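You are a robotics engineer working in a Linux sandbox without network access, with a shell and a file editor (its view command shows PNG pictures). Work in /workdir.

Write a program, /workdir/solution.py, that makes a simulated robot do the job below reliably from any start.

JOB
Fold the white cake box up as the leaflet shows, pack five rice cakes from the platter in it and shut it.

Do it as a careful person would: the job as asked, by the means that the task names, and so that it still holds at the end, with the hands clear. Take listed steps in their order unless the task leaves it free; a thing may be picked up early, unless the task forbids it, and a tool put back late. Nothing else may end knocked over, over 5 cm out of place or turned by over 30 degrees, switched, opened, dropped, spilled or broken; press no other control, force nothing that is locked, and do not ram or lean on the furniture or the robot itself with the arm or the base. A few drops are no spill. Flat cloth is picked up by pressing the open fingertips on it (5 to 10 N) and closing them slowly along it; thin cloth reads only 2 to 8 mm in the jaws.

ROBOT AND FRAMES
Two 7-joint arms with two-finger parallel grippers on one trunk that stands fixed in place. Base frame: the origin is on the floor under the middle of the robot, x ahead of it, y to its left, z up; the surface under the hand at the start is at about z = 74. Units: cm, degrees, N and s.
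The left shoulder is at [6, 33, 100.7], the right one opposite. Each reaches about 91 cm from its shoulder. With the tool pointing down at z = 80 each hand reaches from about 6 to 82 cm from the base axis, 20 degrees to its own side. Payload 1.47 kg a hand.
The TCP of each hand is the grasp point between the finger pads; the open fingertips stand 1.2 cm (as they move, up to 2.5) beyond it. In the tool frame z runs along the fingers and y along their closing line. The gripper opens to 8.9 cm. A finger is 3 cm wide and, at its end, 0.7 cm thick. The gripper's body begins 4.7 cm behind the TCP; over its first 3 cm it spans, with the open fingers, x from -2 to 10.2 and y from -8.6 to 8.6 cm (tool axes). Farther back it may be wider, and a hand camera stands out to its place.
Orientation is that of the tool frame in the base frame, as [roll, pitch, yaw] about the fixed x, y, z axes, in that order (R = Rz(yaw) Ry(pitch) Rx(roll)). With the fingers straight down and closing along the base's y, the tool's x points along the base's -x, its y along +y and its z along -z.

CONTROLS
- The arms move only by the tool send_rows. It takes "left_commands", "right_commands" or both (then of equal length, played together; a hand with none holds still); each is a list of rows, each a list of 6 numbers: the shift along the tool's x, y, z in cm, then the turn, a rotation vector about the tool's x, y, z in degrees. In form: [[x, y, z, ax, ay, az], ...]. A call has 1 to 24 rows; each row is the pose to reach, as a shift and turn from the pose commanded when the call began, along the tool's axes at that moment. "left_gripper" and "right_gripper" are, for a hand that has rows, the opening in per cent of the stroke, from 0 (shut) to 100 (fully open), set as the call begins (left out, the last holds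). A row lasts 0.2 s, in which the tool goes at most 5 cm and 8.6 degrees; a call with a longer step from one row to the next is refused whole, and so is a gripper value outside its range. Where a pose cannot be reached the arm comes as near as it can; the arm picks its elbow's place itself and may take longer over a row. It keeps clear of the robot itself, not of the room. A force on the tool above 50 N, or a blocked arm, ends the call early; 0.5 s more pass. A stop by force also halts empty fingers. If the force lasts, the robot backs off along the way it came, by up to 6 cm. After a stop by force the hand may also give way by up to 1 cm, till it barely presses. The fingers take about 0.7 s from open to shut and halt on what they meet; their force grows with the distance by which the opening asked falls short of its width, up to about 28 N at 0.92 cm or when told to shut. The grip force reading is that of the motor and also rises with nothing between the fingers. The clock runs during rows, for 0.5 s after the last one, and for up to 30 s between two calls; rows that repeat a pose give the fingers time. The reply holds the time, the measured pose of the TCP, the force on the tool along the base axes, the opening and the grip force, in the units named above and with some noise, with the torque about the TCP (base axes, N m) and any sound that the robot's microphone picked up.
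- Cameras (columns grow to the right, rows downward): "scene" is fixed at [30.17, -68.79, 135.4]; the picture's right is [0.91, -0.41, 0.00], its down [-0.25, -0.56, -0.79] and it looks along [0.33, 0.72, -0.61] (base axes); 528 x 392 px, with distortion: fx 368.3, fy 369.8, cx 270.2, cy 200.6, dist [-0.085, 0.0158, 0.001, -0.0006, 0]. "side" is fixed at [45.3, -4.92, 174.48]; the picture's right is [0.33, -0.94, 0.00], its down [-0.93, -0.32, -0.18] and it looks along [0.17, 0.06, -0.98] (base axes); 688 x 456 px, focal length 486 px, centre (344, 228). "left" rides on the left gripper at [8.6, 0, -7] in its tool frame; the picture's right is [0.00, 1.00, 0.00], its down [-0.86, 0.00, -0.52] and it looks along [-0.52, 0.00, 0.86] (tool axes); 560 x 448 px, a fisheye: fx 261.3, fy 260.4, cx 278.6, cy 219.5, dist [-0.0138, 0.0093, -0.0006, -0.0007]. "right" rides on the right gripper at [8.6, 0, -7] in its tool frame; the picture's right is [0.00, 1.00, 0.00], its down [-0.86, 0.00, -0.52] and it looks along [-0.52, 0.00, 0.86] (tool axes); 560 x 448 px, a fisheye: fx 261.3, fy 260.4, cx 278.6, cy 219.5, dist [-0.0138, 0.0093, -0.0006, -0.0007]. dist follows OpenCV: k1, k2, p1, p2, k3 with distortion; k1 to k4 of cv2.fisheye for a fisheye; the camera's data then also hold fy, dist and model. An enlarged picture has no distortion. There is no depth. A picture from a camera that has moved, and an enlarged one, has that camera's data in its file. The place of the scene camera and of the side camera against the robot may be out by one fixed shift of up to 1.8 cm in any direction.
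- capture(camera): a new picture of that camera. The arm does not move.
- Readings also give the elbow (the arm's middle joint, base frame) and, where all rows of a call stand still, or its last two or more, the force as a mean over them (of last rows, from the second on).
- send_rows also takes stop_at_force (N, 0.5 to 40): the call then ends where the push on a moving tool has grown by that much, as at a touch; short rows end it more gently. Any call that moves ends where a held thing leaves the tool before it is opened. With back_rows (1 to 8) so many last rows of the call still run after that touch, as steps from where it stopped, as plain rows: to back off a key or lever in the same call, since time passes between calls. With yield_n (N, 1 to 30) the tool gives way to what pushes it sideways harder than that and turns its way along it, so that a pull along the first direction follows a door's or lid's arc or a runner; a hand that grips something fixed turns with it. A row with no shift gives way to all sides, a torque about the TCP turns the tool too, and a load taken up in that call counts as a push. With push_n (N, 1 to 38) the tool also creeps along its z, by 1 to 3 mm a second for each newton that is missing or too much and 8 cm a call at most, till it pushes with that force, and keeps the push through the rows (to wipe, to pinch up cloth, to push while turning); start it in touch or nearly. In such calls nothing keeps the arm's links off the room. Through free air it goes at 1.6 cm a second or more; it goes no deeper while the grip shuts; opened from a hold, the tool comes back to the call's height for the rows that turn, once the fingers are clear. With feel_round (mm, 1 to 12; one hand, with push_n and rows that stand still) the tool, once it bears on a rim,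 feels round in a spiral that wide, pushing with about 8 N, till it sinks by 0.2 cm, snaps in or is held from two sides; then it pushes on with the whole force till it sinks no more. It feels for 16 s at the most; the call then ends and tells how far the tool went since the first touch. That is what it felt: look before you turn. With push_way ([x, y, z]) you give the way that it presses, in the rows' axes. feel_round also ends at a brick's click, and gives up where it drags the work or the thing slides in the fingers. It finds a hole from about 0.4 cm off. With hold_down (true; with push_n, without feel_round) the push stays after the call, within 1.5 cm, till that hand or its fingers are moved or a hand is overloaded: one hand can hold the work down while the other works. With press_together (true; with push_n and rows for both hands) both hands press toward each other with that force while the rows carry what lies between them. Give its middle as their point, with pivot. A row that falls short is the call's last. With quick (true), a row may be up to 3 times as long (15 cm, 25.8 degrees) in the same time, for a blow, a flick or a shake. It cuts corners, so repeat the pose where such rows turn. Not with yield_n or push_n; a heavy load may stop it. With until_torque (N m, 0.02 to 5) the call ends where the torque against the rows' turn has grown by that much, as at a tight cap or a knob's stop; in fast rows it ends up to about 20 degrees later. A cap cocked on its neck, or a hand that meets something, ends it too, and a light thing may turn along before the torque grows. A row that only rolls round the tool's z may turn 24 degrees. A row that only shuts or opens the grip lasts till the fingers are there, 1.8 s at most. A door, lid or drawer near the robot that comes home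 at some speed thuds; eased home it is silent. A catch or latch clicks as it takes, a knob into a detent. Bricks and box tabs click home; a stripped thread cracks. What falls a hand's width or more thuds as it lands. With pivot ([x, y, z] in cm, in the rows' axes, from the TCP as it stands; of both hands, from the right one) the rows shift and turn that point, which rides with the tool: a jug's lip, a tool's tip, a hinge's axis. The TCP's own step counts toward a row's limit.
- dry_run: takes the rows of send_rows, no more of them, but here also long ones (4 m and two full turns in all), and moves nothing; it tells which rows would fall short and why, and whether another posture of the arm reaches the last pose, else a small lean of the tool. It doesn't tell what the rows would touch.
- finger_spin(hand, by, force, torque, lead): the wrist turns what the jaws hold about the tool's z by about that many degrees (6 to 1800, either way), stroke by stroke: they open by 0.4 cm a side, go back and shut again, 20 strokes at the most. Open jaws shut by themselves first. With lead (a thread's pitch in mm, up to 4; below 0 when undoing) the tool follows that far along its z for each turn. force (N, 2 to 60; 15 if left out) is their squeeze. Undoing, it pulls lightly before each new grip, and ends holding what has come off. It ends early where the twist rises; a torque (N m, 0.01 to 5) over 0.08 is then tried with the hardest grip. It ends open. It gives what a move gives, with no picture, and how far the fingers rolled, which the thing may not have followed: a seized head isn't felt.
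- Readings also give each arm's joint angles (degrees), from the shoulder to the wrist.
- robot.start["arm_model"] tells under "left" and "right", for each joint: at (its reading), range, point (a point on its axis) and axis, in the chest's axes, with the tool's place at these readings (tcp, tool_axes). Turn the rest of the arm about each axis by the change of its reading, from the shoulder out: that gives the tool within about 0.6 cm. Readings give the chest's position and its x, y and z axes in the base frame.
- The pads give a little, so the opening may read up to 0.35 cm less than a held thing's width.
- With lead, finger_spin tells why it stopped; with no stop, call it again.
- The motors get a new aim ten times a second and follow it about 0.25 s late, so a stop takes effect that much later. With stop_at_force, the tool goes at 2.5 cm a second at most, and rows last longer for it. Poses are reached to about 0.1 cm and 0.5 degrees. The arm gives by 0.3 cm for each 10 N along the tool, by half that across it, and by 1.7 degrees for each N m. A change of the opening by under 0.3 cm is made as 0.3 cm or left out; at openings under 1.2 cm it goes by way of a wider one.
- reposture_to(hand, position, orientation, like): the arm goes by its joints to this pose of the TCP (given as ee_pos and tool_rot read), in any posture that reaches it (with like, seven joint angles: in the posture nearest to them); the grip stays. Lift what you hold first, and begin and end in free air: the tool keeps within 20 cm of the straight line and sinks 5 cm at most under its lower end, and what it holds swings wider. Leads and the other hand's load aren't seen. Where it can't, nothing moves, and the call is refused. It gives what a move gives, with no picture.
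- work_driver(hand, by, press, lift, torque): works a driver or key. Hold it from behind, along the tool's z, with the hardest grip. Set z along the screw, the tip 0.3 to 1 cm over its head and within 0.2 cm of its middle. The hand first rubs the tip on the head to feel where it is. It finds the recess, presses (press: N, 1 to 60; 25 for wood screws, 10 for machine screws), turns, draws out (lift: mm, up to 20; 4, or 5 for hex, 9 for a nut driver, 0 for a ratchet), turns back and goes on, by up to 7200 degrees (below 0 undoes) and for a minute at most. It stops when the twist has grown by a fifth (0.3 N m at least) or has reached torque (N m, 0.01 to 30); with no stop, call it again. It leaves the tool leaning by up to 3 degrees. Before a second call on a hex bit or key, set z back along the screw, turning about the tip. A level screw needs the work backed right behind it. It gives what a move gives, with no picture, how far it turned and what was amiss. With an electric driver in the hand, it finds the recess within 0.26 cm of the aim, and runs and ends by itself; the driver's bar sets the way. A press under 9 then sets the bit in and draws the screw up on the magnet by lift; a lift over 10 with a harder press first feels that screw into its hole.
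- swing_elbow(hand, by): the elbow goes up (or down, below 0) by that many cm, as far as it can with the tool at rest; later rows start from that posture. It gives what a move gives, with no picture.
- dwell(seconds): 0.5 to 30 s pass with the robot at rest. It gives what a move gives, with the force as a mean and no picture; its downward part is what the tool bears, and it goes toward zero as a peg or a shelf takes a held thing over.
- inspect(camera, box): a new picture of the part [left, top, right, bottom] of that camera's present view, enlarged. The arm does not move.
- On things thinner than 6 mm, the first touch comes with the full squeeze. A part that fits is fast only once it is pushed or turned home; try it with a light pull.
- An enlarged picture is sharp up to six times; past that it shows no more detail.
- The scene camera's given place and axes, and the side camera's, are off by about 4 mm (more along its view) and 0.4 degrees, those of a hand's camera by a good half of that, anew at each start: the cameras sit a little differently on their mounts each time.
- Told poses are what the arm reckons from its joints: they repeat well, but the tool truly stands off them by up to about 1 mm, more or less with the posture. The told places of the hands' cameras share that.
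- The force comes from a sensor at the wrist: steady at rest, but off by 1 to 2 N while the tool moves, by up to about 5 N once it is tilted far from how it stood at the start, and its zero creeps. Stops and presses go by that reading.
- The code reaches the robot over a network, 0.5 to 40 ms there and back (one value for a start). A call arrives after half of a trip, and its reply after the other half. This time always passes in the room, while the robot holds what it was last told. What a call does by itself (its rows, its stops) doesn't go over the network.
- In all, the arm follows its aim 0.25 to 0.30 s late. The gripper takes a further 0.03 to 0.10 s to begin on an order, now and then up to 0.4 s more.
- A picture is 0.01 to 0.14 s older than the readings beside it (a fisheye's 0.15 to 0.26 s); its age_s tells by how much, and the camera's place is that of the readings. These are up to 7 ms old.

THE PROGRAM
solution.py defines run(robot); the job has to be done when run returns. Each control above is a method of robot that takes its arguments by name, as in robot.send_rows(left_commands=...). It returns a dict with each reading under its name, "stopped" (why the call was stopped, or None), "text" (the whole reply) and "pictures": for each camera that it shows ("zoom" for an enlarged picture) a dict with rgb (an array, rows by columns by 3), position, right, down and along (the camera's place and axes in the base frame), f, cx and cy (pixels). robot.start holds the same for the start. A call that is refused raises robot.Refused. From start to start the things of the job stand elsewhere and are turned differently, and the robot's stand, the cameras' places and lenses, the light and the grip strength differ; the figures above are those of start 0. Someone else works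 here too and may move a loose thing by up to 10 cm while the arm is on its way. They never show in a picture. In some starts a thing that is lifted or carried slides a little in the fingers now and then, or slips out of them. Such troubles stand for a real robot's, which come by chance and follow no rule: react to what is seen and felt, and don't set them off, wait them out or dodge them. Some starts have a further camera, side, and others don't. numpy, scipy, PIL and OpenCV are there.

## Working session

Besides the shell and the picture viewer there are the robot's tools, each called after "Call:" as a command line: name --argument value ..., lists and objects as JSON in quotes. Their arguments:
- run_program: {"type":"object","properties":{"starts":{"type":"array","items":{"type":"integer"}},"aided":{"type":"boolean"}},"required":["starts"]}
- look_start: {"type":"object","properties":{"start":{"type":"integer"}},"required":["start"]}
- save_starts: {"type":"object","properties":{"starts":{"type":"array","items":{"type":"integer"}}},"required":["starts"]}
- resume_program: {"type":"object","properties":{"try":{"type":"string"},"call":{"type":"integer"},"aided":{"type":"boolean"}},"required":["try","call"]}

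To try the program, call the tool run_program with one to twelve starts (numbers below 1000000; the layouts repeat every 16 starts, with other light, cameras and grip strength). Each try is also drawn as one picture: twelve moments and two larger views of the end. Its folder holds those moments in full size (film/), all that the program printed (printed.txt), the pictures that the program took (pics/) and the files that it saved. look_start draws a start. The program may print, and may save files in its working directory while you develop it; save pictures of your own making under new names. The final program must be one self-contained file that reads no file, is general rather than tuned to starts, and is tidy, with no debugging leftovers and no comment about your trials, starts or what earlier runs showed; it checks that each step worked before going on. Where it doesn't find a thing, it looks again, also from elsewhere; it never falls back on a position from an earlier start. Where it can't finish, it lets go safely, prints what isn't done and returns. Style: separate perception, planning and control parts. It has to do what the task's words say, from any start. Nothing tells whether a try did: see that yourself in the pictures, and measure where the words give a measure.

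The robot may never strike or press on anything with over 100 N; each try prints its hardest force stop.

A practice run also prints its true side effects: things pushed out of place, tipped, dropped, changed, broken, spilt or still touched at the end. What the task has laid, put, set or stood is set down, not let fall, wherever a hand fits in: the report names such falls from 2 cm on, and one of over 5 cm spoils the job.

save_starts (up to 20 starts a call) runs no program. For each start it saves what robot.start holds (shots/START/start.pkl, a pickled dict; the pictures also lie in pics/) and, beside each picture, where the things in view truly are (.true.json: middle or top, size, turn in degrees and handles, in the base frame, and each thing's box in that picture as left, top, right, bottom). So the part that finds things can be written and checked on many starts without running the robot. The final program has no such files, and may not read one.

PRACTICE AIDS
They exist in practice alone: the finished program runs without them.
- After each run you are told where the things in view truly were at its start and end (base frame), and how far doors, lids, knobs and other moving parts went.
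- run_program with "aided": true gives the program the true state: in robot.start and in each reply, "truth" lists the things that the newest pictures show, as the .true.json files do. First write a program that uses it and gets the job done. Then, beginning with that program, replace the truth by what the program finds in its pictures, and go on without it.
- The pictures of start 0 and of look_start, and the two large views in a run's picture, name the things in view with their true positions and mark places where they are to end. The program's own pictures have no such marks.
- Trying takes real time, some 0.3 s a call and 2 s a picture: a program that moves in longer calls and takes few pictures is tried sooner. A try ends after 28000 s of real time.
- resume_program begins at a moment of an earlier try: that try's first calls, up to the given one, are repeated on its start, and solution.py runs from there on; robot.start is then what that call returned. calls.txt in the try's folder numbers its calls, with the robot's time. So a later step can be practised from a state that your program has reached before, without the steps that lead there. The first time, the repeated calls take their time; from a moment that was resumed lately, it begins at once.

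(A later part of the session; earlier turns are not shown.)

```bash
cd /workdir; cat dev/dbg.py dev/truth.py dev/tv.py dev/build.py dev/show.py; ls dev; ls runs/051_start0
```

```text
# ---------------------------------------------------------------- development harness
import pickle, time, base64, zlib, traceback
np.set_printoptions(suppress=True, linewidth=200, precision=2)
DBG = dict(n=0, T={}, fresh={}, looks=[], log=open('log.txt', 'w'), cakes=[])
SD = {1: 'right', -1: 'left'}
TN = {'front': 'front wall', 'top': 'wall top', 'inner': 'inner wall', 'back': 'back wall', 'lid': 'lid', 'flap': 'lid flap'}
for s_ in SD:
    TN['side', s_] = SD[s_] + ' side'; TN['wing', s_] = SD[s_] + ' lid wing'
    TN['ear', s_, 1] = SD[s_] + ' back ear'; TN['ear', s_, -1] = SD[s_] + ' front ear'
def log(*a): print(f"[{DBG['n']}]", *a, file=DBG['log'], flush=True)
def note(r):
    if r.get('truth'):
        for t in r['truth']:
            k = t['name'].replace('white cake box', '').strip() or 'box'; DBG['T'][k] = t; DBG['fresh'][k] = DBG['n']
        c = [t['centre'] for t in r['truth'] if t['name'] == 'rice cake']
        if c: DBG['cakes'] = c
def tang(): return {k: DBG['T'][v]['now'] for k, v in TN.items() if 'now' in DBG['T'].get(v, {})}
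def short(k): return k if isinstance(k, str) else k[0][0] + ''.join('+-'[x < 0] for x in k[1:])
def angs(a): return ' '.join(f"{short(k)}={v:.0f}" for k, v in a.items() if abs(v) > 2)
def chg():
    a = tang(); o = DBG.get('old', {}); DBG['old'] = {k: v if abs(v - o.get(k, 0)) > 1.5 else o.get(k, 0) for k, v in a.items()}
    return ' '.join(f"{short(k)}={v:.0f}" for k, v in a.items() if abs(v - o.get(k, 0)) > 1.5)
_call = Arms.call
def call(self, control, **kw):
    try: r = _call(self, control, **kw)
    except Setback as e: log('REFUSED', e); raise
    DBG['n'] += 1; note(r)
    ex = [l for l in r['text'].split('\n') if not l.startswith(('clock', 'left_', 'right_', 'chest', 'truth')) and 'joints allow' not in l and 'so far' not in l]
    if control in ('send_rows', 'dwell'):
        hs = [h for h in HANDS if h + '_commands' in kw or control == 'dwell']; B = JOB.box
        f = sys._getframe(1); st = []
        while f: st.append(f.f_code.co_name); f = f.f_back
        log('   ', '<'.join([x for x in st if x not in ('send', 'move', 'run', '<module>', 'follow', 'call', 'attempt')][:2]), *[f"{h[0]} p{B.to_box(self.pose(h).p) if B else ''} F{(self.force(h) @ B.axes).round(1) if B else ''} w{self.opening(h)}/{self.squeeze(h)}" for h in hs], chg(), '!! ' + ' | '.join(ex)[:200] if ex else '')
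    return r
Arms.call = call
_view = View.__init__
def view_init(self, hand, picture, spheres, mount):
    _view(self, hand, picture, spheres, mount)
    B = JOB.box
    DBG['looks'].append(dict(n=DBG['n'], hand=hand, pic={k: v for k, v in picture.items() if k != 'rgb'}, spheres=spheres, mount=mount, step=DBG.get('step'),
        place=B and B.place, table=B and B.table, angles=B and dict(B.angles), unsure=set(JOB.unsure), tbox=DBG['T'].get('box'), tang=tang(), cakes=DBG['cakes'], platter=DBG['T'].get('platter')))
View.__init__ = view_init
def err():
    t = DBG['T'].get('box'); B = JOB.box
    return '' if not t or not B else f"err {np.r_[B.place[:2] - t['centre'][:2], wrap(B.place[2] - t['yaw'])].round(1)} true {t['centre']} {t['yaw']} tilt {t['tilt']}"
_fit = fit_box
def fit_box(*a, **k):
    r = _fit(*a, **k); DBG.setdefault('fits', []).append((int(r[1]), round(float(r[2]), 2))); return r
def wrapm(cls, name, after):
    old = getattr(cls, name)
    def new(self, *a, **k):
        r = old(self, *a, **k); after(self, r, *a, **k); return r
    setattr(cls, name, new)
wrapm(Job, 'locate', lambda s, r, *a, **k: log('  look moved %.2f' % r[1], DBG.pop('fits', ''), s.box.place, err(), angs(tang())))
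wrapm(Planner, 'choose_team', lambda s, r, *a: log('  team', r.hand, getattr(r.task, 'name', ''), '%.1f' % r.margin))
wrapm(Planner, 'routes', lambda s, r, *a: log('  route gap %.1f' % r[0], [(h, len(p)) for h, p in r[1]]))
import sys
def state(job): return dict(mounts=job.mounts, box=job.box and (job.box.place, job.box.table, job.box.angles), unsure=job.unsure, packed=job.packed, clicks=job.arms.clicks, aim={h: tuple(p) for h, p in job.arms.aim.items()}, site=job.planner and job.planner.site.__dict__)
def run(robot):
    global JOB
    job = JOB = Job(robot); note(robot.start); first = 0
    if RESUME:
        s = pickle.loads(zlib.decompress(base64.b64decode(RESUME))); first = s['step']; DBG['n'] = s['n']
        job.mounts, job.unsure, job.packed, job.arms.clicks = s['mounts'], s['unsure'], s['packed'], s['clicks']; job.box = Box(*s['box'])
        site = Site.__new__(Site); site.__dict__.update(s['site']); job.planner = Planner(site)
    steps = plan_steps(job); t0 = time.time(); states = {}
    try:
        for i, (name, step) in list(enumerate(steps))[first:LAST]:
            DBG['step'] = i; states[i] = pickle.dumps(dict(state(job), step=i, n=DBG['n'])); log('=== step', i, name)
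            if 'attempt' in globals() and RETRY:
                if not attempt(job, step): print('FAILED', i, name); break
            else: step()
            log('=== done', i, err(), angs(tang()), 'clicks', job.arms.clicks)
        else: states[i + 1] = pickle.dumps(dict(state(job), step=i + 1, n=DBG['n']))
    except Exception as e:
        print('step', i, name, 'call', DBG['n'], repr(e)[:200]); log(traceback.format_exc())
    print('calls', DBG['n'], 'real %.0f s' % (time.time() - t0), 'clicks', job.arms.clicks, angs(tang()))
    pickle.dump(DBG['looks'], open('looks.pkl', 'wb')); open('states.z', 'wb').write(zlib.compress(pickle.dumps(states)))

def locate(self, hands=HANDS):
    views, before = [self.view(hand) for hand in hands], self.box
    t = DBG['T']['box']; true = before.at([*t['centre'][:2], t['yaw']])
    box = fit_box(views, true, self.unsure, (0.4, 0.3))[0]; DBG.pop('fits', 0)
    d = box.place - true.place
    self.box = true.at(true.place + np.clip(d, (-.1, -.1, -.5), (.1, .1, .5)))
    log('  look', d, self.box.place, angs(tang()))
    return views, self.box.distance_to(before)
Job.locate = locate
import pickle,json,sys,time,glob
for f in sorted(glob.glob('/workdir/src/[012]*.py')): exec(open(f).read())
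np.set_printoptions(suppress=True,linewidth=200,precision=2)
def spheres_of(s):
    return np.vstack([Postures(h,[Pose(np.array(s[h+'_ee_pos']),Rotation.from_euler('xyz',s[h+'_tool_rot'],degrees=True).as_matrix())],s[h+'_gripper_width']).spheres[0] for h in HANDS])
def start(i):
    s=pickle.load(open(f'/workdir/shots/{i}/start.pkl','rb')); T={}; C=[]
    for c in s['pictures']:
        for t in json.load(open(f'/workdir/shots/{i}/pics/000_{c}.true.json'))['things']:
            T[t['name']]=t
            if t['name']=='rice cake': C.append(t['centre'])
    return [View(h,s['pictures'][h],spheres_of(s),np.zeros(6)) for h in HANDS],T,np.array(C)
def draw(v,box=None,unsure=()):
    im=(v.rgb*(.45+.55*v.clear[...,None])).astype('u1')[...,::-1].copy()
    if box:
        e=find_edges(v,box,.3,unsure)
        for n in PANELS: cv2.polylines(im,[np.round(v.project(box.to_base(along_polygon(v.face(box,n),1.)))*16).astype(np.int32)],True,(255,120,0),1,cv2.LINE_AA,4)
        for p in e.pixels: cv2.circle(im,tuple(np.round(p).astype(int)),1,(0,0,255),-1)
    return im
def sheet(ims,cols,scale=1):
    ims=ims+[ims[0]*0]*(-len(ims)%cols); M=np.vstack([np.hstack(ims[k:k+cols]) for k in range(0,len(ims),cols)])
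    cv2.imwrite('/workdir/pics/m.png',cv2.resize(M,None,fx=scale,fy=scale,interpolation=cv2.INTER_AREA))
from PIL import Image
def looks(run):
    d=glob.glob(f'/workdir/runs/{run}*')[0]; L=pickle.load(open(d+'/looks.pkl','rb'))
    fs={}
    for f in sorted(glob.glob(d+'/pics/*_left.json')+glob.glob(d+'/pics/*_right.json')):
        j=json.load(open(f)); fs.setdefault(tuple(np.round(j['position'],1)),[]).append((f,j))
    allf=[x for v in fs.values() for x in v]; used=set()
    for l in L:
        c=sorted([(round(float(norm(np.array(j['position'])-l['pic']['position'])),1),f in used,f) for f,j in allf if f.endswith(l['hand']+'.json')],key=lambda x:(x[0]>.1,x[1],x[2]))
        l['file']=c[0][2][:-4]+'png'; used.add(c[0][2]); l['run']=run
    return L
def view(l,mount=None): return View(l['hand'],{**l['pic'],'rgb':np.array(Image.open(l['file']).convert('RGB'))},l['spheres'],l['mount'] if mount is None else mount)
def belief(l): return Box(l['place'],l['table'],l['angles'])
def text(im,t): cv2.putText(im,t,(4,16),0,.55,(0,255,255),1,cv2.LINE_AA); return im
"""build.py [final] [resume=RUN:STEP] [last=N] [retry=0] [extra=file]"""
import sys,glob,pickle,zlib,base64
a=dict((x.split('=')+[1])[:2] for x in sys.argv[1:])
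s='\n\n'.join(open(f).read().rstrip('\n')+'\n' for f in sorted(glob.glob('/workdir/src/*.py')))
if 'final' not in a:
    R=''
    if 'resume' in a:
        r,st=a['resume'].split(':'); d=glob.glob(f'/workdir/runs/{r}*')[0]
        b=pickle.loads(zlib.decompress(open(d+'/states.z','rb').read()))[int(st)]; R=base64.b64encode(zlib.compress(b)).decode()
        print('resume',d.split('/')[-1],'call',pickle.loads(b)['n'])
    s+=f"\nRESUME={R!r}\nLAST={a.get('last',99)}\nRETRY={a.get('retry',1)}\n"+open('/workdir/dev/dbg.py').read()
    if 'extra' in a: s+=open(a['extra']).read()
compile(s,'solution.py','exec'); open('/workdir/solution.py','w').write(s)
exec(open('/workdir/dev/tv.py').read())
L=looks(sys.argv[1]); a=sys.argv[2]
L=eval('L['+a+']') if ':' in a else [l for l in L if l['n'] in eval('['+a+']')]
ims=[]
for l in L:
    v=view(l); b=belief(l) if l['place'] is not None else None
    if b:
        f,c,s=fit_box([v],b,l['unsure']); 
    ims.append(text(draw(v,b and f,l['unsure']),f"{l['n']} {l['hand']}"+(f" {c} {s:.2f}" if b else '')))
sheet(ims,int(sys.argv[3]) if len(sys.argv)>3 else 2,float(sys.argv[4]) if len(sys.argv)>4 else 1)
arm.py
box.py
build.py
cam.py
dbg.py
e1.py
e10.py
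e11.py
e12.py
e13.py
e14.py
e15.py
e16.py
e17.py
e2.py
e3.py
e4.py
e5.py
e6.py
e7.py
e8.py
e9.py
grid.py
lib.py
mk
mont.py
ops.py
ops2.py
rect.py
show.py
t1.py
t2.py
top.py
truth.py
tv.py
x1.py
calls.txt
film
film.png
log.txt
looks.pkl
pics
printed.txt
solution.py
states.z
```

```bash
cd /workdir; cat runs/051_start0/log.txt | cut -c1-200 | grep -v "travel" | awk '/=== step 1 /,/=== step 3 /' | head -80; echo ......; awk '/=== step 7/,0' runs/051_start0/log.txt | cut -c1-220 | grep -v travel
```

```text
[10] === step 1 fold up a side wall
[10]   team left ('side', 1) 1.2
[10]   team right ('side', -1) 1.7
[10]   route gap 9.7 [('left', 13), ('right', 15)]
[14]   look [-0.13 -0.14  0.08] [ 65.   -12.1  126.08] 
[15]     descend<engage l p[7.91 0.2  9.84] F[ 0.2 -1.3 -0.2] w0.0/22.4  
[16]     feel<descend l p[4.72 0.23 3.59] F[ 0.3 -1.2  0. ] w0.0/23.0  
[17]     press<engage l p[4.28 0.05 3.02] F[ 8.2  2.6 24.6] w0.0/22.3  
[19]   look [-0.02 -0.01 -0.12] [ 65.48 -12.31 125.88] 
[20]     descend<engage r p[-12.09   0.01  10.26] F[-0.1  0.1  0.1] w6.0/0.1  
[21]     feel<descend r p[-11.52  -0.08   3.25] F[0.  0.  0.2] w6.0/0.1  
[22]     lift_edge<fold_by_edge r p[-11.4   -0.11   2.41] F[-0.2 -0.3  0.9] w6.0/0.2  
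[23]     lift_edge<fold_by_edge r p[-11.37  -0.09   2.4 ] F[-0.2 -0.3  2.3] w6.0/0.9  
[24]     lift_edge<fold_by_edge r p[-10.47  -0.01   2.43] F[-11.7  -3.6  -0.3] w6.19/5.2  
[25]     lift_edge<fold_by_edge r p[-10.42  -0.01   2.49] F[-14.6  -4.6   0.4] w6.29/7.7 s-=3 
[26]     lift_edge<fold_by_edge r p[-8.57  0.03  6.11] F[-7.9  0.7  3.3] w6.16/4.9 s-=53 
[27]     fold_by_edge<fold_side r p[-11.28   0.     2.59] F[ 0.4 -0.   0.1] w6.0/0.0 s-=23 
[28]     fold_by_edge<fold_side r p[-6.78 -0.06  5.18] F[-4.2 -0.3  2.7] w6.08/2.2 s-=79 
[29]     fold_by_edge<fold_side r p[-4.66 -0.13  5.4 ] F[-3.8  4.7  9.1] w2.56/1.6 s-=138 e-+=-6 e--=-6 
[30]     wait<fold_by_edge l p[4.55 0.29 3.03] F[ 9.3  2.3 29.1] w0.0/22.3 r p[-4.61 -0.16  5.29] F[-3.4  3.5  7.4] w2.56/0.7 s-=141 e-+=-13 e--=-13 
[31]     fold_by_edge<fold_side r p[-9.29 -0.09  6.38] F[0.  0.  0.1] w2.49/0.1 s-=84 e-+=-1 e--=-1 
[32]     withdraw<disengage r p[-9.73 -0.02 13.34] F[-0.1  0.1  0. ] w2.49/0.0  
[33]     withdraw<disengage l p[7.6  0.48 6.8 ] F[ 0.2 -1.  -0.2] w0.0/23.1  
[35]   look [-0.06 -0.06  0.16] [ 65.14 -12.06 126.16] s-=83
[35] === done 1 err [-0.1 -0.1  0.2] true [65.2, -12.0, 74.2] 126.0 tilt 0 s-=83 clicks 0
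[35] === step 2 fold up a side wall
[35]   route gap 4.4 [('left', 14), ('right', 2)]
[39]   look [-0.01  0.11  0.28] [ 65.19 -11.9  126.28] s-=83
[40]     descend<bring_to r p[-8.99  0.02 11.36] F[-0.2  0.  -0.1] w4.01/0.1  
[41]     feel<descend r p[-8.96  0.07  4.39] F[-0.2  0.1  0.1] w4.01/0.0  
[42]     bring_to<fold_side r p[-8.66  0.03  4.45] F[-0.2  0.2  0. ] w0.29/25.3 s-=90 
[43]     bring_to<fold_side r p[2.77 7.78 4.38] F[-0.4  0.3  0.1] w0.29/24.8  
[44]     grip<bring_to r p[-8.59  0.05  4.38] F[-0.3  0.4  0. ] w4.01/0.0 s-=84 
[45]     withdraw<disengage r p[-8.64  0.02 11.42] F[-0.1  0.2  0. ] w4.01/0.0  
[47]   look [0.1  0.03 0.22] [ 49.   -12.07 165.22] s-=84
[47]   team left ('side', 1) 2.8
[47]   route gap 2.1 [('left', 13), ('right', 13)]
[51]   look [-0.02  0.04  0.13] [ 48.88 -12.06 165.13] s-=84
[52]     descend<engage r p[-8.03  0.03  9.88] F[-0.2  0.  -0.3] w0.0/23.1  
[53]     feel<descend r p[-4.75 -0.05  3.58] F[-0.4  0.1  0.3] w0.0/22.6  
[54]     press<engage r p[-4.9  -0.12  3.07] F[ 9.3  8.1 31.8] w0.0/22.2  
[56]   look [-0.16 -0.16  0.03] [ 49.   -12.1  165.03] s-=83
[57]     descend<engage l p[12.03 -0.06 10.23] F[ 0.1 -0.2  0. ] w6.04/0.1  
[58]     feel<descend l p[11.46 -0.03  3.28] F[-0.1 -0.1  0.2] w6.04/0.1  
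[59]     lift_edge<fold_by_edge l p[11.38 -0.01  2.38] F[-0.1 -0.   0. ] w6.04/0.0  
[60]     lift_edge<fold_by_edge l p[11.35  0.    2.37] F[-0.6  0.9  2.5] w6.04/0.1  
[61]     lift_edge<fold_by_edge l p[10.08 -0.    2.28] F[10.6 -1.8  6.7] w6.29/6.5  
[62]     lift_edge<fold_by_edge l p[9.85 0.03 2.26] F[13.4 -2.7  6.6] w6.33/8.1  
[63]     lift_edge<fold_by_edge l p[ 8.26 -0.05  5.69] F[ 8.6 -2.3  2.5] w6.19/4.6 s+=46 
[64]     fold_by_edge<fold_side l p[11.26 -0.07  2.62] F[ 0.2 -0.3  0.1] w6.04/0.1 s+=18 
[65]     fold_by_edge<fold_side l p[6.52 0.04 4.99] F[ 4.2 -0.   2.5] w6.12/2.2 s+=77 
[66]     fold_by_edge<fold_side l p[ 4.23 -0.06  5.32] F[ 5.2 -2.7  8.3] w2.6/2.7 s+=140 e++=-10 e+-=-10 
[67]     wait<fold_by_edge l p[ 4.15 -0.02  5.22] F[ 3.7 -2.6  6.9] w2.6/2.0 r p[-4.96 -0.36  3.09] F[-0.6  3.  28.6] w0.0/22.4 s+=142 e++=-17 e+-=-17 
[68]     fold_by_edge<fold_side l p[ 9.25 -0.05  6.39] F[-0.2 -0.1  0.2] w2.53/0.1 s+=84 e++=-5 e+-=-5 
[69]     withdraw<disengage l p[ 9.67 -0.01 13.36] F[-0.1  0.2 -0.4] w2.53/0.0  
[70]     withdraw<disengage r p[-6.69  0.03  7.78] F[-0.1  0.2 -0.2] w0.0/22.4  
[72]   look [-0.07  0.02 -0.08] [ 49.43 -12.08 165.92] s+=84 e++=-5 e+-=-5 s-=83
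[72] === done 2 err [-0.1  0.  -0.1] true [49.5, -12.1, 74.1] 166.0 tilt 0 s+=84 e++=-5 e+-=-5 s-=83 clicks 0
[72] === step 3 fold in an ear
......
[149] === step 7 roll the front wall over the ears
[149]   team left front 1.5
[149]   route gap 3.0 [('left', 6), ('right', 15)]
[155]   look [ 0.02 -0.09 -0.13] [ 49.92 -12.49 165.87] s+=84 e++=88 e+-=88 s-=84 e-+=87 e--=87
[156]     descend<engage r p[-1.66  8.05  9.78] F[0.2 0.3 0.3] w0.0/20.7  
[157]     feel<descend r p[0.62 5.77 3.54] F[-0.1  0.3  0.5] w0.0/20.1  
[158]     press<engage r p[0.59 5.75 2.93] F[ 9.   6.8 30.7] w0.0/20.6  
[160]   look [-0.05 -0.11 -0.1 ] [ 49.95 -12.5  165.9 ] s+=84 e++=88 e+-=88 s-=84 e-+=87 e--=87
[161]     descend<engage l p[  0.11 -16.79  10.18] F[ 0.3 -0.5 -0.2] w6.04/0.0  
[162]     feel<descend l p[ -0.   -16.26   3.21] F[ 0.  -0.4 -0.1] w6.04/0.0  
[163]     lift_edge<roll_front l p[  0.02 -16.13   2.39] F[ 0.4 -1.3  1.7] w6.04/0.3  
[164]     lift_edge<roll_front l p[  0.02 -16.13   2.39] F[ 0.6 -1.2  3.1] w6.04/1.3  
[165]     lift_edge<roll_front l p[ -0.05 -15.28   2.29] F[  1.5 -11.9   4.5] w6.29/6.8  
[166]     lift_edge<roll_front l p[ -0.05 -15.17   3.6 ] F[ -0.5 -11.5   0.8] w6.23/5.4 front=3 top=5 inner=5 
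[167]     roll_front<_run_code l p[ -0.   -16.3    3.12] F[ 0.2 -0.1  0.1] w6.0/0.1 front=1 top=1 inner=1 
[168]     lift_edge<roll_front l p[ -0.03 -16.12   2.42] F[ 0.3 -0.5  2.2] w6.04/0.6  
[169]     lift_edge<roll_front l p[ -0.   -15.33   2.28] F[  2.7 -13.    5. ] w6.29/7.6  
[170]     lift_edge<roll_front l p[  0.01 -14.09   6.47] F[ 1.3 -8.8  1.9] w6.19/4.4 front=12 top=15 inner=14 
[171]     roll_front<_run_code l p[ 0.02 -4.75 10.28] F[ 0.8 -2.8  1.4] w6.04/0.2 front=54 top=74 inner=12 
[172]     wait<roll_front l p[-0.03 -4.8  10.27] F[-0.3 -2.5  1.4] w6.04/0.6 r p[0.41 5.66 2.92] F[ 5.1  4.4 28.6] w0.0/20.4  
[173]     roll_front<_run_code l p[  0.11 -20.72  11.85] F[ 0.1 -1.2 -0.2] w6.04/0.0 front=28 top=42 inner=3 
[174]     roll_front<_run_code l p[  0.02 -22.32   4.81] F[-0.  -2.3 -0.5] w4.71/0.0  
[175]     roll_front<_run_code l p[-0.   -8.76  7.51] F[-1.2 -3.7  1.1] w4.71/0.1 front=86 top=62 inner=6 e+-=90 e--=91 
[176]     roll_front<_run_code l p[ 0.07 -8.21  7.22] F[-0.  -3.6  1.2] w4.71/0.0 front=90 e+-=96 e--=97 
[177]     roll_front<_run_code l p[ 0.03 -7.55  6.64] F[-0.  -4.3  2.7] w4.64/0.9 top=68 inner=12 e+-=98 
[178]     roll_front<_run_code l p[-0.04 -7.26  6.28] F[ 3.1 -5.   8.4] w4.41/2.1 top=76 inner=18 s+=87 
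[179]     roll_front<_run_code l p[-0.12 -7.18  5.69] F[ 1.6 -4.8  6.8] w3.48/2.3 top=91 inner=26 s+=90 e+-=95 e--=94 
[180]     roll_front<_run_code l p[-0.15 -7.11  5.45] F[ 1.5 -4.4  9. ] w3.04/2.7 top=98 inner=31 e+-=93 
[181]     roll_front<_run_code l p[-0.23 -6.89  4.06] F[-0.1 -4.6  8.4] w3.04/4.4 inner=49 e--=92 
[182]     roll_front<_run_code l p[-0.23 -7.51  3.9 ] F[-1.5 -0.3  4.9] w1.99/27.9 front=89 top=86 inner=77 e+-=90 e--=90 
[183]     grip<roll_front l p[-0.11 -7.4   3.93] F[1.4 1.7 0.5] w3.04/0.8 top=80 inner=75 s+=88 
[184]     roll_front<_run_code l p[ 0.03 -6.93  4.62] F[ 0.4 -2.4 -2. ] w3.08/1.9 top=78 inner=67 
[185]     roll_front<_run_code l p[ 0.01 -7.74  4.68] F[ 0.9 -0.1  0.5] w1.6/21.7 top=80 inner=87 
[186]     grip<roll_front l p[-0.01 -7.78  4.85] F[-0.7  1.   2.2] w3.0/0.7 inner=73 
[186] Traceback (most recent call last):
  File "solution.py", line 1492, in run
    else: step()
          ~~~~^^
  File "solution.py", line 1311, in roll_front
    raise Setback("the tabs haven't clicked home")
<run_path>.Setback: the tabs haven't clicked home
```

View /workdir/runs/051_start0/film.png

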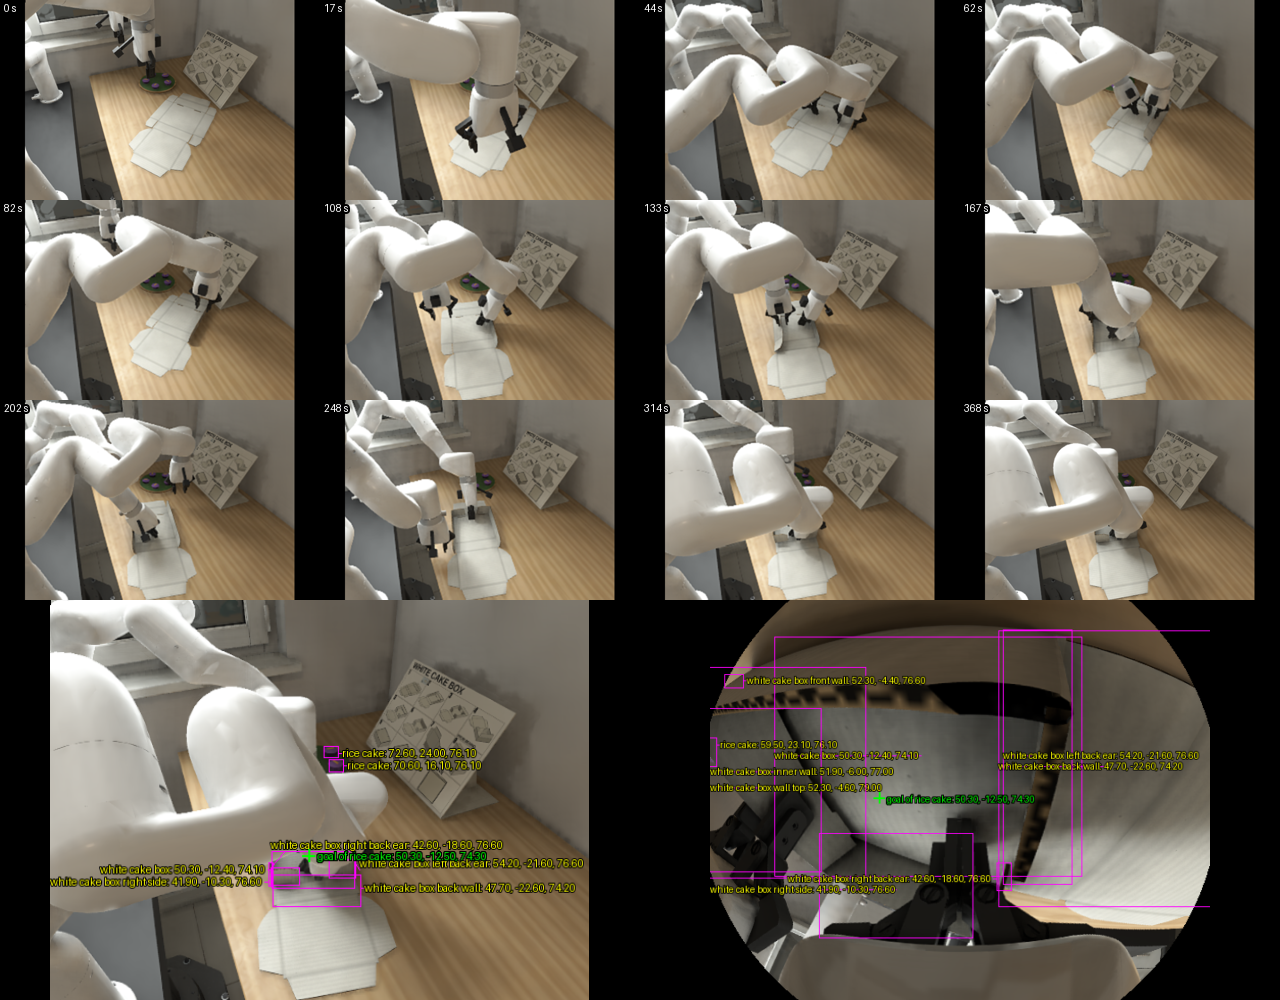

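```bash
cd /workdir; grep -n "def " dev/ops.py dev/ops2.py | head -40; grep -l -i "click" runs/*/printed.txt runs/*/log.txt runs/*/calls.txt 2>/dev/null | head -20
```

```text
dev/ops.py:3:def lean(R,toward,deg):
dev/ops.py:6:def cam(d): return frame(-Z,d)
dev/ops.py:7:def travel(b,z=14,grip=None,**targets):
dev/ops.py:19:        def split(p,R):
dev/ops.py:31:        def worst(order):
dev/ops.py:39:def holdpose(b,xy,camdir,toward=None,deg=0,z=.7):
dev/ops.py:43:def press(b,h,n=30):
dev/ops.py:46:def padpose(b,out,camdir,w,tilt):
dev/ops.py:49:def show(b,h,tag,*names):
dev/ops.py:52:def about(b,pose,point,axis,deg):
dev/ops.py:56:def pushgo(b,h,way,n=30,**kw):
dev/ops.py:59:def elbow(b,h):
dev/ops.py:64:def wait(b,t): b.s=b.r.dwell(seconds=t); b.n+=1; b.note(b.s)
dev/ops2.py:1:def angles(b): return {**getattr(b,'A',{}),**{k:t['now'] for k,t in b.T.items() if 'now' in t}}
dev/ops2.py:2:def walls(b,ang=None):
dev/ops2.py:7:def pick_holder(b,options,spot,leans=(0,14,27),say=True):
dev/ops2.py:24:def lift(b,h,Q,out,r,N=15,top=44,curl=None):
dev/ops2.py:46:def side(b,s,top=114,then=None):
dev/ops2.py:65:def park(b,h):
dev/ops2.py:67:def overbend(b,h,s,top):
dev/ops2.py:72:def ear_keys(b,s,e,c,w=4.2):
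dev/ops2.py:76:def ears(b,e,alpha=148):
dev/ops2.py:89:def slide(b,h,xy,yaw):
dev/ops2.py:98:def front(b):
dev/ops2.py:100:    def inner(c,d,z,tilt,w):
dev/ops2.py:124:def crease(b,nm,hinge,out,r,spot,top,N=15):
dev/ops2.py:143:def retreat(b,h):
runs/037_start7/printed.txt
runs/040_start7/printed.txt
runs/042_start7/printed.txt
runs/043_start7/printed.txt
runs/044_start7/printed.txt
runs/045_start7/printed.txt
runs/046_start7/printed.txt
runs/047_start7/printed.txt
runs/048_start7/printed.txt
runs/049_start7/printed.txt
runs/050_start7/printed.txt
runs/051_start0/printed.txt
runs/042_start7/log.txt
runs/043_start7/log.txt
runs/044_start7/log.txt
runs/045_start7/log.txt
runs/046_start7/log.txt
runs/049_start7/log.txt
runs/050_start7/log.txt
runs/051_start0/log.txt
```

```bash
cd /workdir; awk '/=== step 7/,0' runs/050_start7/log.txt | cut -c1-220 | grep -v travel | tail -26
```

```text
[183]     lift_edge<roll_front l p[ -0.02 -13.96   6.54] F[ 0.3 -8.   1.8] w6.2/4.7 front=13 top=16 inner=14 
[184]     roll_front<_run_code l p[-0.43 -3.76 10.05] F[  6.1 -23.   17. ] w5.92/0.1 front=60 top=77 inner=12 
[185]     wait<roll_front l p[-0.51 -3.68 10.  ] F[  3.5 -20.8  15.5] w5.92/0.0 r p[-0.35  5.72  2.48] F[ 2.4 11.6 30.4] w0.0/22.1  
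[186]     roll_front<_run_code l p[  0.07 -18.78  12.3 ] F[-0.6 -0.3 -0.3] w6.04/0.0 front=32 top=45 inner=3 
[187]     roll_front<_run_code l p[  0.07 -22.35   4.82] F[-0.3 -0.2 -0.8] w4.72/0.0  
[188]     roll_front<_run_code l p[ 0.13 -8.66  7.41] F[-1.3 -2.2  0.9] w4.72/0.2 front=82 top=66 inner=7 e+-=93 e--=94 
[189]     roll_front<_run_code l p[ 0.12 -8.19  7.19] F[-0.9 -2.2  0.9] w4.72/0.1 front=86 e+-=98 e--=99 
[190]     roll_front<_run_code l p[ 0.1  -7.48  6.65] F[ 1.4 -2.3  3.1] w4.76/0.1 front=92 inner=10 s+=83 e+-=106 e--=107 
[191]     roll_front<_run_code l p[ 0.08 -7.3   6.38] F[ 4.  -4.5  9.9] w4.12/3.2 top=73 inner=18 s+=87 
[192]     roll_front<_run_code l p[-0.01 -7.09  5.61] F[-1.3 -1.1  1.3] w3.6/2.1 top=94 inner=20 s+=90 e+-=93 e--=93 !! stopped in row 4 (left hand): the held thing left the tool; the commanded pose is now the measured o
[193]     roll_front<_run_code l p[-0.01 -7.12  5.49] F[ 0.6 -2.3  5.9] w3.56/1.3  
[194]     roll_front<_run_code l p[-0.04 -7.21  5.23] F[ 2.4 -3.7  8.5] w2.72/3.9 top=98 inner=36 
[195]     roll_front<_run_code l p[-0.11 -6.87  3.7 ] F[-1.5 -1.3  5.1] w3.08/2.8 inner=49 e--=92 
[196]     roll_front<_run_code l p[-0.1  -7.52  3.63] F[-1.6  2.   2.1] w2.0/20.7 front=89 top=85 inner=80 e+-=90 e--=90 
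[197]     grip<roll_front l p[-0.09 -7.55  3.65] F[-1.   1.9  0.3] w3.0/1.5 top=79 inner=78 s+=88 
[198]     roll_front<_run_code l p[ 0.02 -6.96  4.45] F[-0.1 -2.8 -2.6] w3.04/2.4 top=77 inner=68 e+-=91 e--=92 
[199]     roll_front<_run_code l p[ 0.02 -7.8   4.59] F[-0.9 -0.   0. ] w1.52/28.3 inner=91 e+-=90 e--=90 
[200]     grip<roll_front l p[-0.02 -7.81  4.71] F[-1.1  1.1  2.2] w3.04/0.3 top=79 inner=75 
[200] Traceback (most recent call last):
  File "solution.py", line 1492, in run
    else: step()
          ~~~~^^
  File "solution.py", line 1311, in roll_front
    raise Setback("the tabs haven't clicked home")
<run_path>.Setback: the tabs haven't clicked home
```

```bash
cd /workdir; sed -n 98,123p dev/ops2.py; for r in 031 032 033 034 035 036 037; do echo == $r; cat runs/${r}*/printed.txt | cut -c1-260 | grep -n -i -E "roll|pinch|inner|click" | head -30; done
```

```text
def front(b):
    out=-Y; hinge=A(0,-8.15,0); opts=[]
    def inner(c,d,z,tilt,w):
        R=lean(cam(X*c),out,tilt); return b.tip(hinge+out*d+Z*z,R,w,dy=-np.sign(R[:,1]@out)*w/2)
    for h in OTHER:
        for c in(1,-1):
            P=padpose(b,out,X*c,6,4.5)
            opts.append((h,[(*P(hinge+out*d+Z*z),6) for d,z in((11,0),(0,8),(-3.5,5.5))]+[(*inner(c,-3.9,5.6,30,4.7),4.7),(*inner(c,-1,1.5,0,1),1)],c))
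    h,c,hp=pick_holder(b,opts,(0,5.5),leans=(14,27)); o=OTHER[h]
    P=padpose(b,out,X*c,6,4.5); Q=lambda d,z:P(hinge+out*d+Z*z)
    travel(b,grip={h:6,o:0},**{h:Q(11.2,1),o:hp}); press(b,o)
    b.pic(h); b.boxframe(); lift(b,h,Q,out,10.15,N=11,top=36,curl=lambda a:(4.82*A(*cs(a))+.66*A(*cs(a*1.66))+4.67*A(*cs(a*2.25)),a*2.25)); b.pic(h); show(b,h,'lifted',*FR)
    P=padpose(b,out,X*c,6,14)
    b.go(step=1,**{h:[Q(8,8),Q(11,6),Q(11,.4)]}); show(b,h,'rest',*FR)
    b.go(step=.8,**{h:[Q(*k) for k in((9.4,.4),(8.8,2),(7.6,4),(5.8,5.8),(3.8,6.9))]}); b.pic(h); show(b,h,'up',*FR)
    b.go(step=.6,**{h:[Q(*k) for k in((1.5,7.4),(-1,7.2),(-3.2,6.2))]}); wait(b,6); b.pic(h); show(b,h,'over',*FR,'left side','right side')
    if angles(b)['front wall']<60: raise Fail('front')
    b.go(step=1.2,**{h:[Q(-1,7.2),Q(1.5,7.4),Q(4,7.4)]}); show(b,h,'rest',*FR)
    b.go(grip={h:4.7},**{h:[Q(11,7.4),inner(c,6.5,6.8,30,4.7)]}); b.pic(h); show(b,h,'rest',*FR)
    b.go(step=.7,**{h:[inner(c,d,z,30,4.7) for d,z in((3.8,7),(1.5,7.5),(-1,7.3),(-3.2,6.3))]}); show(b,h,'again',*FR)
    for a,tilt in((0,30),(20,22),(40,12),(55,5),(68,0),(79,0),(90,0)):
        g=cs((90+a)/2); ca,sa=cs(a); d=-.66*g[1]-3.4*ca-.15*sa; z=4.97+.66*g[0]-3.4*sa+.15*ca; w=(.15-d)/cs(tilt)[0]
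        b.go(step=.4,turn=3,grip={h:w},**{h:[inner(c,d,z,tilt,w)]}); b.pic(h); show(b,h,'a=%d w=%.2f'%(a,b.s[h+'_gripper_width']),*FR,'left side','right side')
        if a in(0,40,90): b.shot(c=(0,-7,3),rad=13)
    b.go(grip={h:3},**{h:[b.cmd[h]]*2}); p,R=b.cmd[h]; b.go(**{h:[(p+Z*8,R)]}); b.pic(h); show(b,h,'end')
DONE={'left side':89,'right side':89,**{f'{a} {c} ear':88 for a in('left','right') for c in('front','back')},'front wall':90,'wall top':80,'inner wall':100}
== 031
3:[11] lifted [-0.6 -4.9  1.2] inner wall=13 wall top=15 front wall=22 box [46.7, -12.9, 74.1] -180.0 tilt 0
4:[12] rest [-0.3 -0.2 -0.3] inner wall=-1 wall top=-2 front wall=4 box [46.8, -12.9, 74.1] -180.0 tilt 0
5:[14] up [-0.6 -0.3 -0.3] inner wall=-1 wall top=-2 front wall=4 box [46.8, -12.9, 74.1] -180.0 tilt 0
6:[17] over [-0.2 -0.1 -0.1] inner wall=-1 wall top=-2 front wall=4 right side=81 left side=82 box [46.9, -12.9, 74.1] -180.0 tilt 0
7:[18] rest [-0.6  0.   0. ] inner wall=-1 wall top=-2 front wall=4 box [46.9, -12.9, 74.1] -180.0 tilt 0
8:[20] rest [-0.4 -0.2 -0.3] inner wall=-1 wall top=-2 front wall=4 box [46.9, -12.9, 74.1] -180.0 tilt 0
9:[21] again [-0.8 -0.3 -0.4] inner wall=-1 wall top=-2 front wall=4 box [46.9, -12.9, 74.1] -180.0 tilt 0
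10:[23] a=0 w=4.72 [-0.1 -0.2 -0.3] inner wall=-1 wall top=-2 front wall=4 right side=81 left side=82 box [46.9, -12.8, 74.1] -180.0 tilt 0
11:[26] a=20 w=4.20 [-0.2 -0.2 -0.2] inner wall=-1 wall top=-2 front wall=4 right side=81 left side=82 box [46.9, -12.8, 74.1] -180.0 tilt 0
12:[28] a=40 w=3.52 [-0.2 -0.1 -0.4] inner wall=-1 wall top=-2 front wall=4 right side=81 left side=82 box [46.9, -12.8, 74.1] -180.0 tilt 0
13:[31] a=55 w=2.79 [-0.  -0.1  0. ] inner wall=-1 wall top=-2 front wall=4 right side=81 left side=82 box [46.9, -12.8, 74.1] -180.0 tilt 0
14:[33] a=68 w=2.20 [-0.3 -0.3  0. ] inner wall=-1 wall top=-2 front wall=4 right side=81 left side=82 box [46.9, -12.8, 74.1] -180.0 tilt 0
15:[35] a=79 w=1.60 [-0.2  0.  -0.5] inner wall=-1 wall top=-2 front wall=4 right side=81 left side=82 box [46.9, -12.8, 74.1] -180.0 tilt 0
16:[37] a=90 w=1.00 [-0.2  0.   0.2] inner wall=-1 wall top=-2 front wall=4 right side=81 left side=82 box [46.9, -12.8, 74.1] -180.0 tilt 0
17:[41] end [-0.2 -0.2 -0.4] inner wall=-1 wall top=-2 front wall=4 left lid wing=1 left front ear=86 right back ear=88 left back ear=87 right side=81 left side=82 right front ear=88 box [46.9, -12.8, 74.1] -180.0 tilt 0
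18:44 inner wall=-1 wall top=-2 front wall=4 left lid wing=1 left front ear=86 right back ear=88 left back ear=87 right side=81 left side=82 right front ear=88 box [46.8, -12.9, 74.1] -180.0 tilt 0
== 032
3:[11] lifted [-0.3 -0.3  0.1] inner wall=-2 wall top=4 front wall=0 box [46.7, -12.9, 74.1] -180.0 tilt 0
4:[12] rest [-0.  -0.1  0. ] inner wall=-2 wall top=4 front wall=0 box [46.7, -12.9, 74.1] -180.0 tilt 0
5:[14] up [-0.5 -2.6  0. ] inner wall=13 wall top=65 front wall=20 box [46.8, -13.0, 74.1] -180.0 tilt 0
6:[17] over [ 0.1 -1.3  2.5] inner wall=10 wall top=85 front wall=69 right side=82 left side=82 box [46.9, -13.0, 74.1] -180.0 tilt 0
7:[18] rest [-0.4 -0.2 -0.4] inner wall=2 wall top=49 front wall=38 box [46.9, -13.0, 74.1] -180.0 tilt 0
8:[20] rest [-0.5 -0.2 -0.4] inner wall=2 wall top=49 front wall=38 box [46.9, -13.0, 74.1] -180.0 tilt 0
9:[21] again [ 0.3 -1.6  1. ] inner wall=5 wall top=71 front wall=85 box [46.9, -13.0, 74.1] -180.0 tilt 0
10:[23] a=0 w=4.76 [-0.2 -1.5  3. ] inner wall=7 wall top=71 front wall=92 right side=84 left side=82 box [46.9, -13.0, 74.1] -180.0 tilt 0
12:[27] a=20 w=4.12 [-1.3 -0.7  2.6] inner wall=9 wall top=92 front wall=91 right side=90 left side=82 box [46.9, -13.0, 74.1] -180.0 tilt 0
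13:[29] a=40 w=3.48 [ 0.6 -2.4  7.3] inner wall=20 wall top=98 front wall=91 right side=90 left side=82 box [46.9, -13.0, 74.1] -180.0 tilt 0
14:[32] a=55 w=2.60 [ 2.  -4.8 10.4] inner wall=41 wall top=98 front wall=91 right side=90 left side=82 box [46.9, -13.0, 74.1] -180.0 tilt 0
16:[35] a=68 w=2.27 [-0.8  1.4  2.7] inner wall=56 wall top=98 front wall=90 right side=90 left side=82 box [46.9, -13.0, 74.1] -180.0 tilt 0
17:[37] a=79 w=2.00 [0.4 1.  6.3] inner wall=63 wall top=96 front wall=89 right side=90 left side=82 box [46.9, -13.0, 74.1] -180.0 tilt 0
18:[39] a=90 w=1.96 [-0.4  3.4  7.1] inner wall=67 wall top=93 front wall=89 right side=90 left side=82 box [46.9, -13.0, 74.1] -180.0 tilt 0
19:[43] end [-0.3 -0.2  0. ] inner wall=35 wall top=56 front wall=51 left lid wing=1 left front ear=87 right back ear=88 left back ear=87 right side=81 left side=82 right front ear=88 box [47.0, -13.0, 74.1] -180.0 tilt 0
20:46 inner wall=35 wall top=56 front wall=51 left lid wing=1 left front ear=87 right back ear=88 left back ear=87 right side=81 left side=82 right front ear=88 box [46.8, -13.0, 74.1] -180.0 tilt 0
== 033
2:     wall top=93 inner wall=67 front wall=89 right front ear=90 left front ear=90 box [46.9, -13.0, 74.1] -180.0 tilt 0
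4:     wall top=93 inner wall=68 front wall=89 right front ear=90 left front ear=90 box [46.9, -13.0, 74.1] -180.0 tilt 0
6:     wall top=92 inner wall=69 front wall=89 right front ear=90 left front ear=90 box [47.0, -13.0, 74.1] -180.0 tilt 0
8:     wall top=89 inner wall=73 front wall=89 right front ear=90 left front ear=90 box [46.9, -12.9, 74.2] -180.0 tilt 0
10:     wall top=92 inner wall=68 front wall=89 right front ear=90 left front ear=90 box [46.9, -12.9, 74.1] -180.0 tilt 0
12:     wall top=70 inner wall=110 front wall=90 right front ear=90 left front ear=90 box [47.0, -12.9, 74.1] -180.0 tilt 0
14:     wall top=76 inner wall=103 front wall=90 right front ear=90 left front ear=90 box [47.0, -12.9, 74.1] -180.0 tilt 0
== 034
== 035
== 036
16:85 inner wall=99 front wall=90 wall top=80 right front ear=90 left front ear=90 right back ear=87 left back ear=87 right side=89 left side=89 right lid wing=79 lid flap=79 left lid wing=79 box [46.8, -3.2, 74.1] -180.0 tilt 0
== 037
3:  !14 heard: click, click
```

```bash
cd /workdir; cat runs/033*/printed.txt | cut -c1-220; tail -22 runs/033*/solution.py; echo; cat runs/037*/printed.txt | cut -c1-220 | head -12; tail -25 runs/037*/solution.py | head -14
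```

```text
[2] start l tcp [ 0.35 -7.35  4.64] F [-0.4  3.4  7.1] T [ 0.4  -0.04  0.24] w 1.96 27.1
     wall top=93 inner wall=67 front wall=89 right front ear=90 left front ear=90 box [46.9, -13.0, 74.1] -180.0 tilt 0
[4] shut l tcp [ 0.34 -7.36  4.64] F [0.7 3.2 6.9] T [0.37 0.45 0.32] w 1.92 26.8
     wall top=93 inner wall=68 front wall=89 right front ear=90 left front ear=90 box [46.9, -13.0, 74.1] -180.0 tilt 0
[6] up l tcp [ 0.34 -7.38  4.65] F [-1.8  5.4  2. ] T [0.46 0.05 0.22] w 1.92 26.6
     wall top=92 inner wall=69 front wall=89 right front ear=90 left front ear=90 box [47.0, -13.0, 74.1] -180.0 tilt 0
[8] up l tcp [ 0.36 -7.41  4.73] F [-2.9  6.4 -1.9] T [0.51 0.05 0.15] w 1.89 24.8
     wall top=89 inner wall=73 front wall=89 right front ear=90 left front ear=90 box [46.9, -12.9, 74.2] -180.0 tilt 0
[11] low l tcp [ 0.09 -7.29  2.87] F [0.3 0.5 2.2] T [ 0.15 -0.08  0.02] w 3.04 0.6
     wall top=92 inner wall=68 front wall=89 right front ear=90 left front ear=90 box [46.9, -12.9, 74.1] -180.0 tilt 0
[13] shut l tcp [ 0.04 -7.86  2.97] F [-2.5  8.1  0.7] T [ 0.31 -0.22  0.1 ] w 0.92 28.1
     wall top=70 inner wall=110 front wall=90 right front ear=90 left front ear=90 box [47.0, -12.9, 74.1] -180.0 tilt 0
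[15] open l tcp [ 0.08 -7.88  3.  ] F [-0.3 -0.4 -0.1] T [ 0.09 -0.04  0.  ] w 3.0 0.1
     wall top=76 inner wall=103 front wall=90 right front ear=90 left front ear=90 box [47.0, -12.9, 74.1] -180.0 tilt 0
    b.go(step=.8,**{h:[Q(*k) for k in((9.4,.4),(8.8,2),(7.6,4),(5.8,5.8),(3.8,6.9))]}); b.pic(h); show(b,h,'up',*FR)
    b.go(step=.6,**{h:[Q(*k) for k in((1.5,7.4),(-1,7.2),(-3.2,6.2))]}); wait(b,6); b.pic(h); show(b,h,'over',*FR,'left side','right side')
    if angles(b)['front wall']<60: raise Fail('front')
    b.go(step=1.2,**{h:[Q(-1,7.2),Q(1.5,7.4),Q(4,7.4)]}); show(b,h,'rest',*FR)
    b.go(grip={h:4.7},**{h:[Q(11,7.4),inner(c,6.5,6.8,30,4.7)]}); b.pic(h); show(b,h,'rest',*FR)
    b.go(step=.7,**{h:[inner(c,d,z,30,4.7) for d,z in((3.8,7),(1.5,7.5),(-1,7.3),(-3.2,6.3))]}); show(b,h,'again',*FR)
    for a,tilt in((0,30),(20,22),(40,12),(55,5),(68,0),(79,0),(90,0)):
        g=cs((90+a)/2); ca,sa=cs(a); d=-.66*g[1]-3.4*ca-.15*sa; z=4.97+.66*g[0]-3.4*sa+.15*ca; w=(.15-d)/cs(tilt)[0]
        b.go(step=.4,turn=3,grip={h:w},**{h:[inner(c,d,z,tilt,w)]}); b.pic(h); show(b,h,'a=%d w=%.2f'%(a,b.s[h+'_gripper_width']),*FR,'left side','right side')
        if a in(0,40,90): b.shot(c=(0,-7,3),rad=13)
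    b.go(grip={h:3},**{h:[b.cmd[h]]*2}); p,R=b.cmd[h]; b.go(**{h:[(p+Z*8,R)]}); b.pic(h); show(b,h,'end')
def run(robot):
    b=Bot(robot); b.A=dict(TRAY); b.pic('scene'); b.boxframe(); h='left'
    def st(t):
        b.pic(h); b.rep(h,t); print('    ',b.ang(*FR,'left front ear','right front ear'))
    st('start'); g=b.tip(A(0,-7.82,1.3),cam(-X),0)
    b.go(grip={h:0},**{h:[b.cmd[h]]*4}); st('shut')
    b.go(step=.2,**{h:[(b.cmd[h][0]+Z*.3,b.cmd[h][1])]}); st('up')
    b.go(step=.2,**{h:[(b.cmd[h][0]+Z*.3,b.cmd[h][1])]}); st('up')
    b.go(grip={h:3},**{h:[b.cmd[h]]*2}); b.go(step=.4,**{h:[b.tip(A(0,-6.85,.9),cam(-X),3)]}); st('low')
    b.go(grip={h:0},step=.5,**{h:[b.tip(A(0,-7.82,.9),cam(-X),1)]*4}); st('shut')
    b.go(grip={h:3},**{h:[b.cmd[h]]*2}); st('open')

[8] flap [ 5.   2.3 14.8] lid flap=156 lid=0 right lid wing=79 left lid wing=79 back wall=-0 box [47.0, -3.3, 74.2] -180.0 tilt 0
[9] rest [-0.1  0.   0.3] lid flap=94 lid=0 right lid wing=79 left lid wing=79 back wall=-0 box [47.0, -3.3, 74.2] -180.0 tilt 0
  !14 heard: click, click
[17] lifted [0.  1.3 0.6] lid flap=67 lid=13 right lid wing=79 left lid wing=79 back wall=-0 box [46.9, -3.3, 74.2] -180.0 tilt 0
[21] rest [-0.3  0.1  0.2] lid flap=81 lid=-1 right lid wing=79 left lid wing=79 back wall=-0 box [46.9, -3.3, 74.2] 180.0 tilt 0
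[24] up [-0.2  1.   0. ] lid flap=81 lid=10 right lid wing=79 left lid wing=79 back wall=-0 box [46.9, -3.3, 74.3] 180.0 tilt 1
[26] 110 [-0.3  1.4  0.5] lid flap=81 lid=18 right lid wing=79 left lid wing=79 back wall=-0 box [46.8, -3.3, 74.3] 180.0 tilt 1
[31] 130 [-0.1  0.9  0.9] lid flap=81 lid=9 right lid wing=79 left lid wing=79 back wall=-0 box [46.3, 3.1, 75.1] 175.0 tilt 7
[33] 145 [-0.1  1.4  2.1] lid flap=81 lid=26 right lid wing=79 left lid wing=79 back wall=90 box [46.2, 3.2, 74.9] 174.0 tilt 5
[37] 155 [0.5 1.4 1.3] lid flap=81 lid=41 right lid wing=79 left lid wing=79 back wall=90 box [46.1, 3.8, 74.4] 173.0 tilt 2
[39] 163 [ 6.9 11.  24.3] lid flap=81 lid=42 right lid wing=79 left lid wing=78 back wall=91 box [46.5, 4.3, 74.1] 172.0 tilt 0
  !40 stopped in row 3 (right hand): the force on the tool passed its limit at 57 N (the readings are from after the stop); the commanded pose is now the measured one
LD=('back wall','lid','lid flap','left lid wing','right lid wing')
def run(robot):
    b=Bot(robot); b.A=dict(DONE,**{'lid flap':79,'left lid wing':79,'right lid wing':79}); b.pic('scene'); b.boxframe(); h,o='right','left'
    R=lean(cam(Y),Y,25); Q=lambda d,z:b.tip(A(0,28.25+d,z),R,dx=-1.6)
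    travel(b,grip={h:0,o:0},right=Q(2,2.2),left=holdpose(b,(0,15.5),-Y,-Y,20)); press(b,o,20)
    b.go(step=.6,right=[Q(3*cs(a)[0]+.15*cs(a)[1],.15+3*cs(a)[1]-.15*cs(a)[0]+(.5 if a>140 else 0)) for a in range(90,176,12)]); wait(b,9); b.pic(h); show(b,h,'flap',*LD)
    b.go(right=[Q(-1,3),Q(1,6)]); show(b,h,'rest',*LD); retreat(b,o); b.boxframe()
    g=b.tip(A(0,28.1,1.5),cam(-X)); f=b.tip(A(0,-7.82,2.2),cam(-X))
    travel(b,grip={h:3,o:3},right=g,left=f); b.go(grip={h:0,o:0},right=[g]*3,left=[f]*3)
    c=A(0,8.15,.15); e=A(0,28.25,.15)
    up=lambda a:about(b,about(b,g,e,X,-a*.4),c,X,a)
    b.go(step=1.2,right=[up(a) for a in range(5,51,5)]); wait(b,6); b.pic(h); show(b,h,'lifted',*LD)
    b.go(step=1.2,right=[up(a) for a in range(45,24,-5)]); b.go(grip={h:3},right=[b.cmd[h]]*2); retreat(b,h); b.pic(h); show(b,h,'rest',*LD)
    R=lean(cam(Y),Y,45); P=lambda y,z:b.tip(A(0,y,z),R,dx=-1.6)
```

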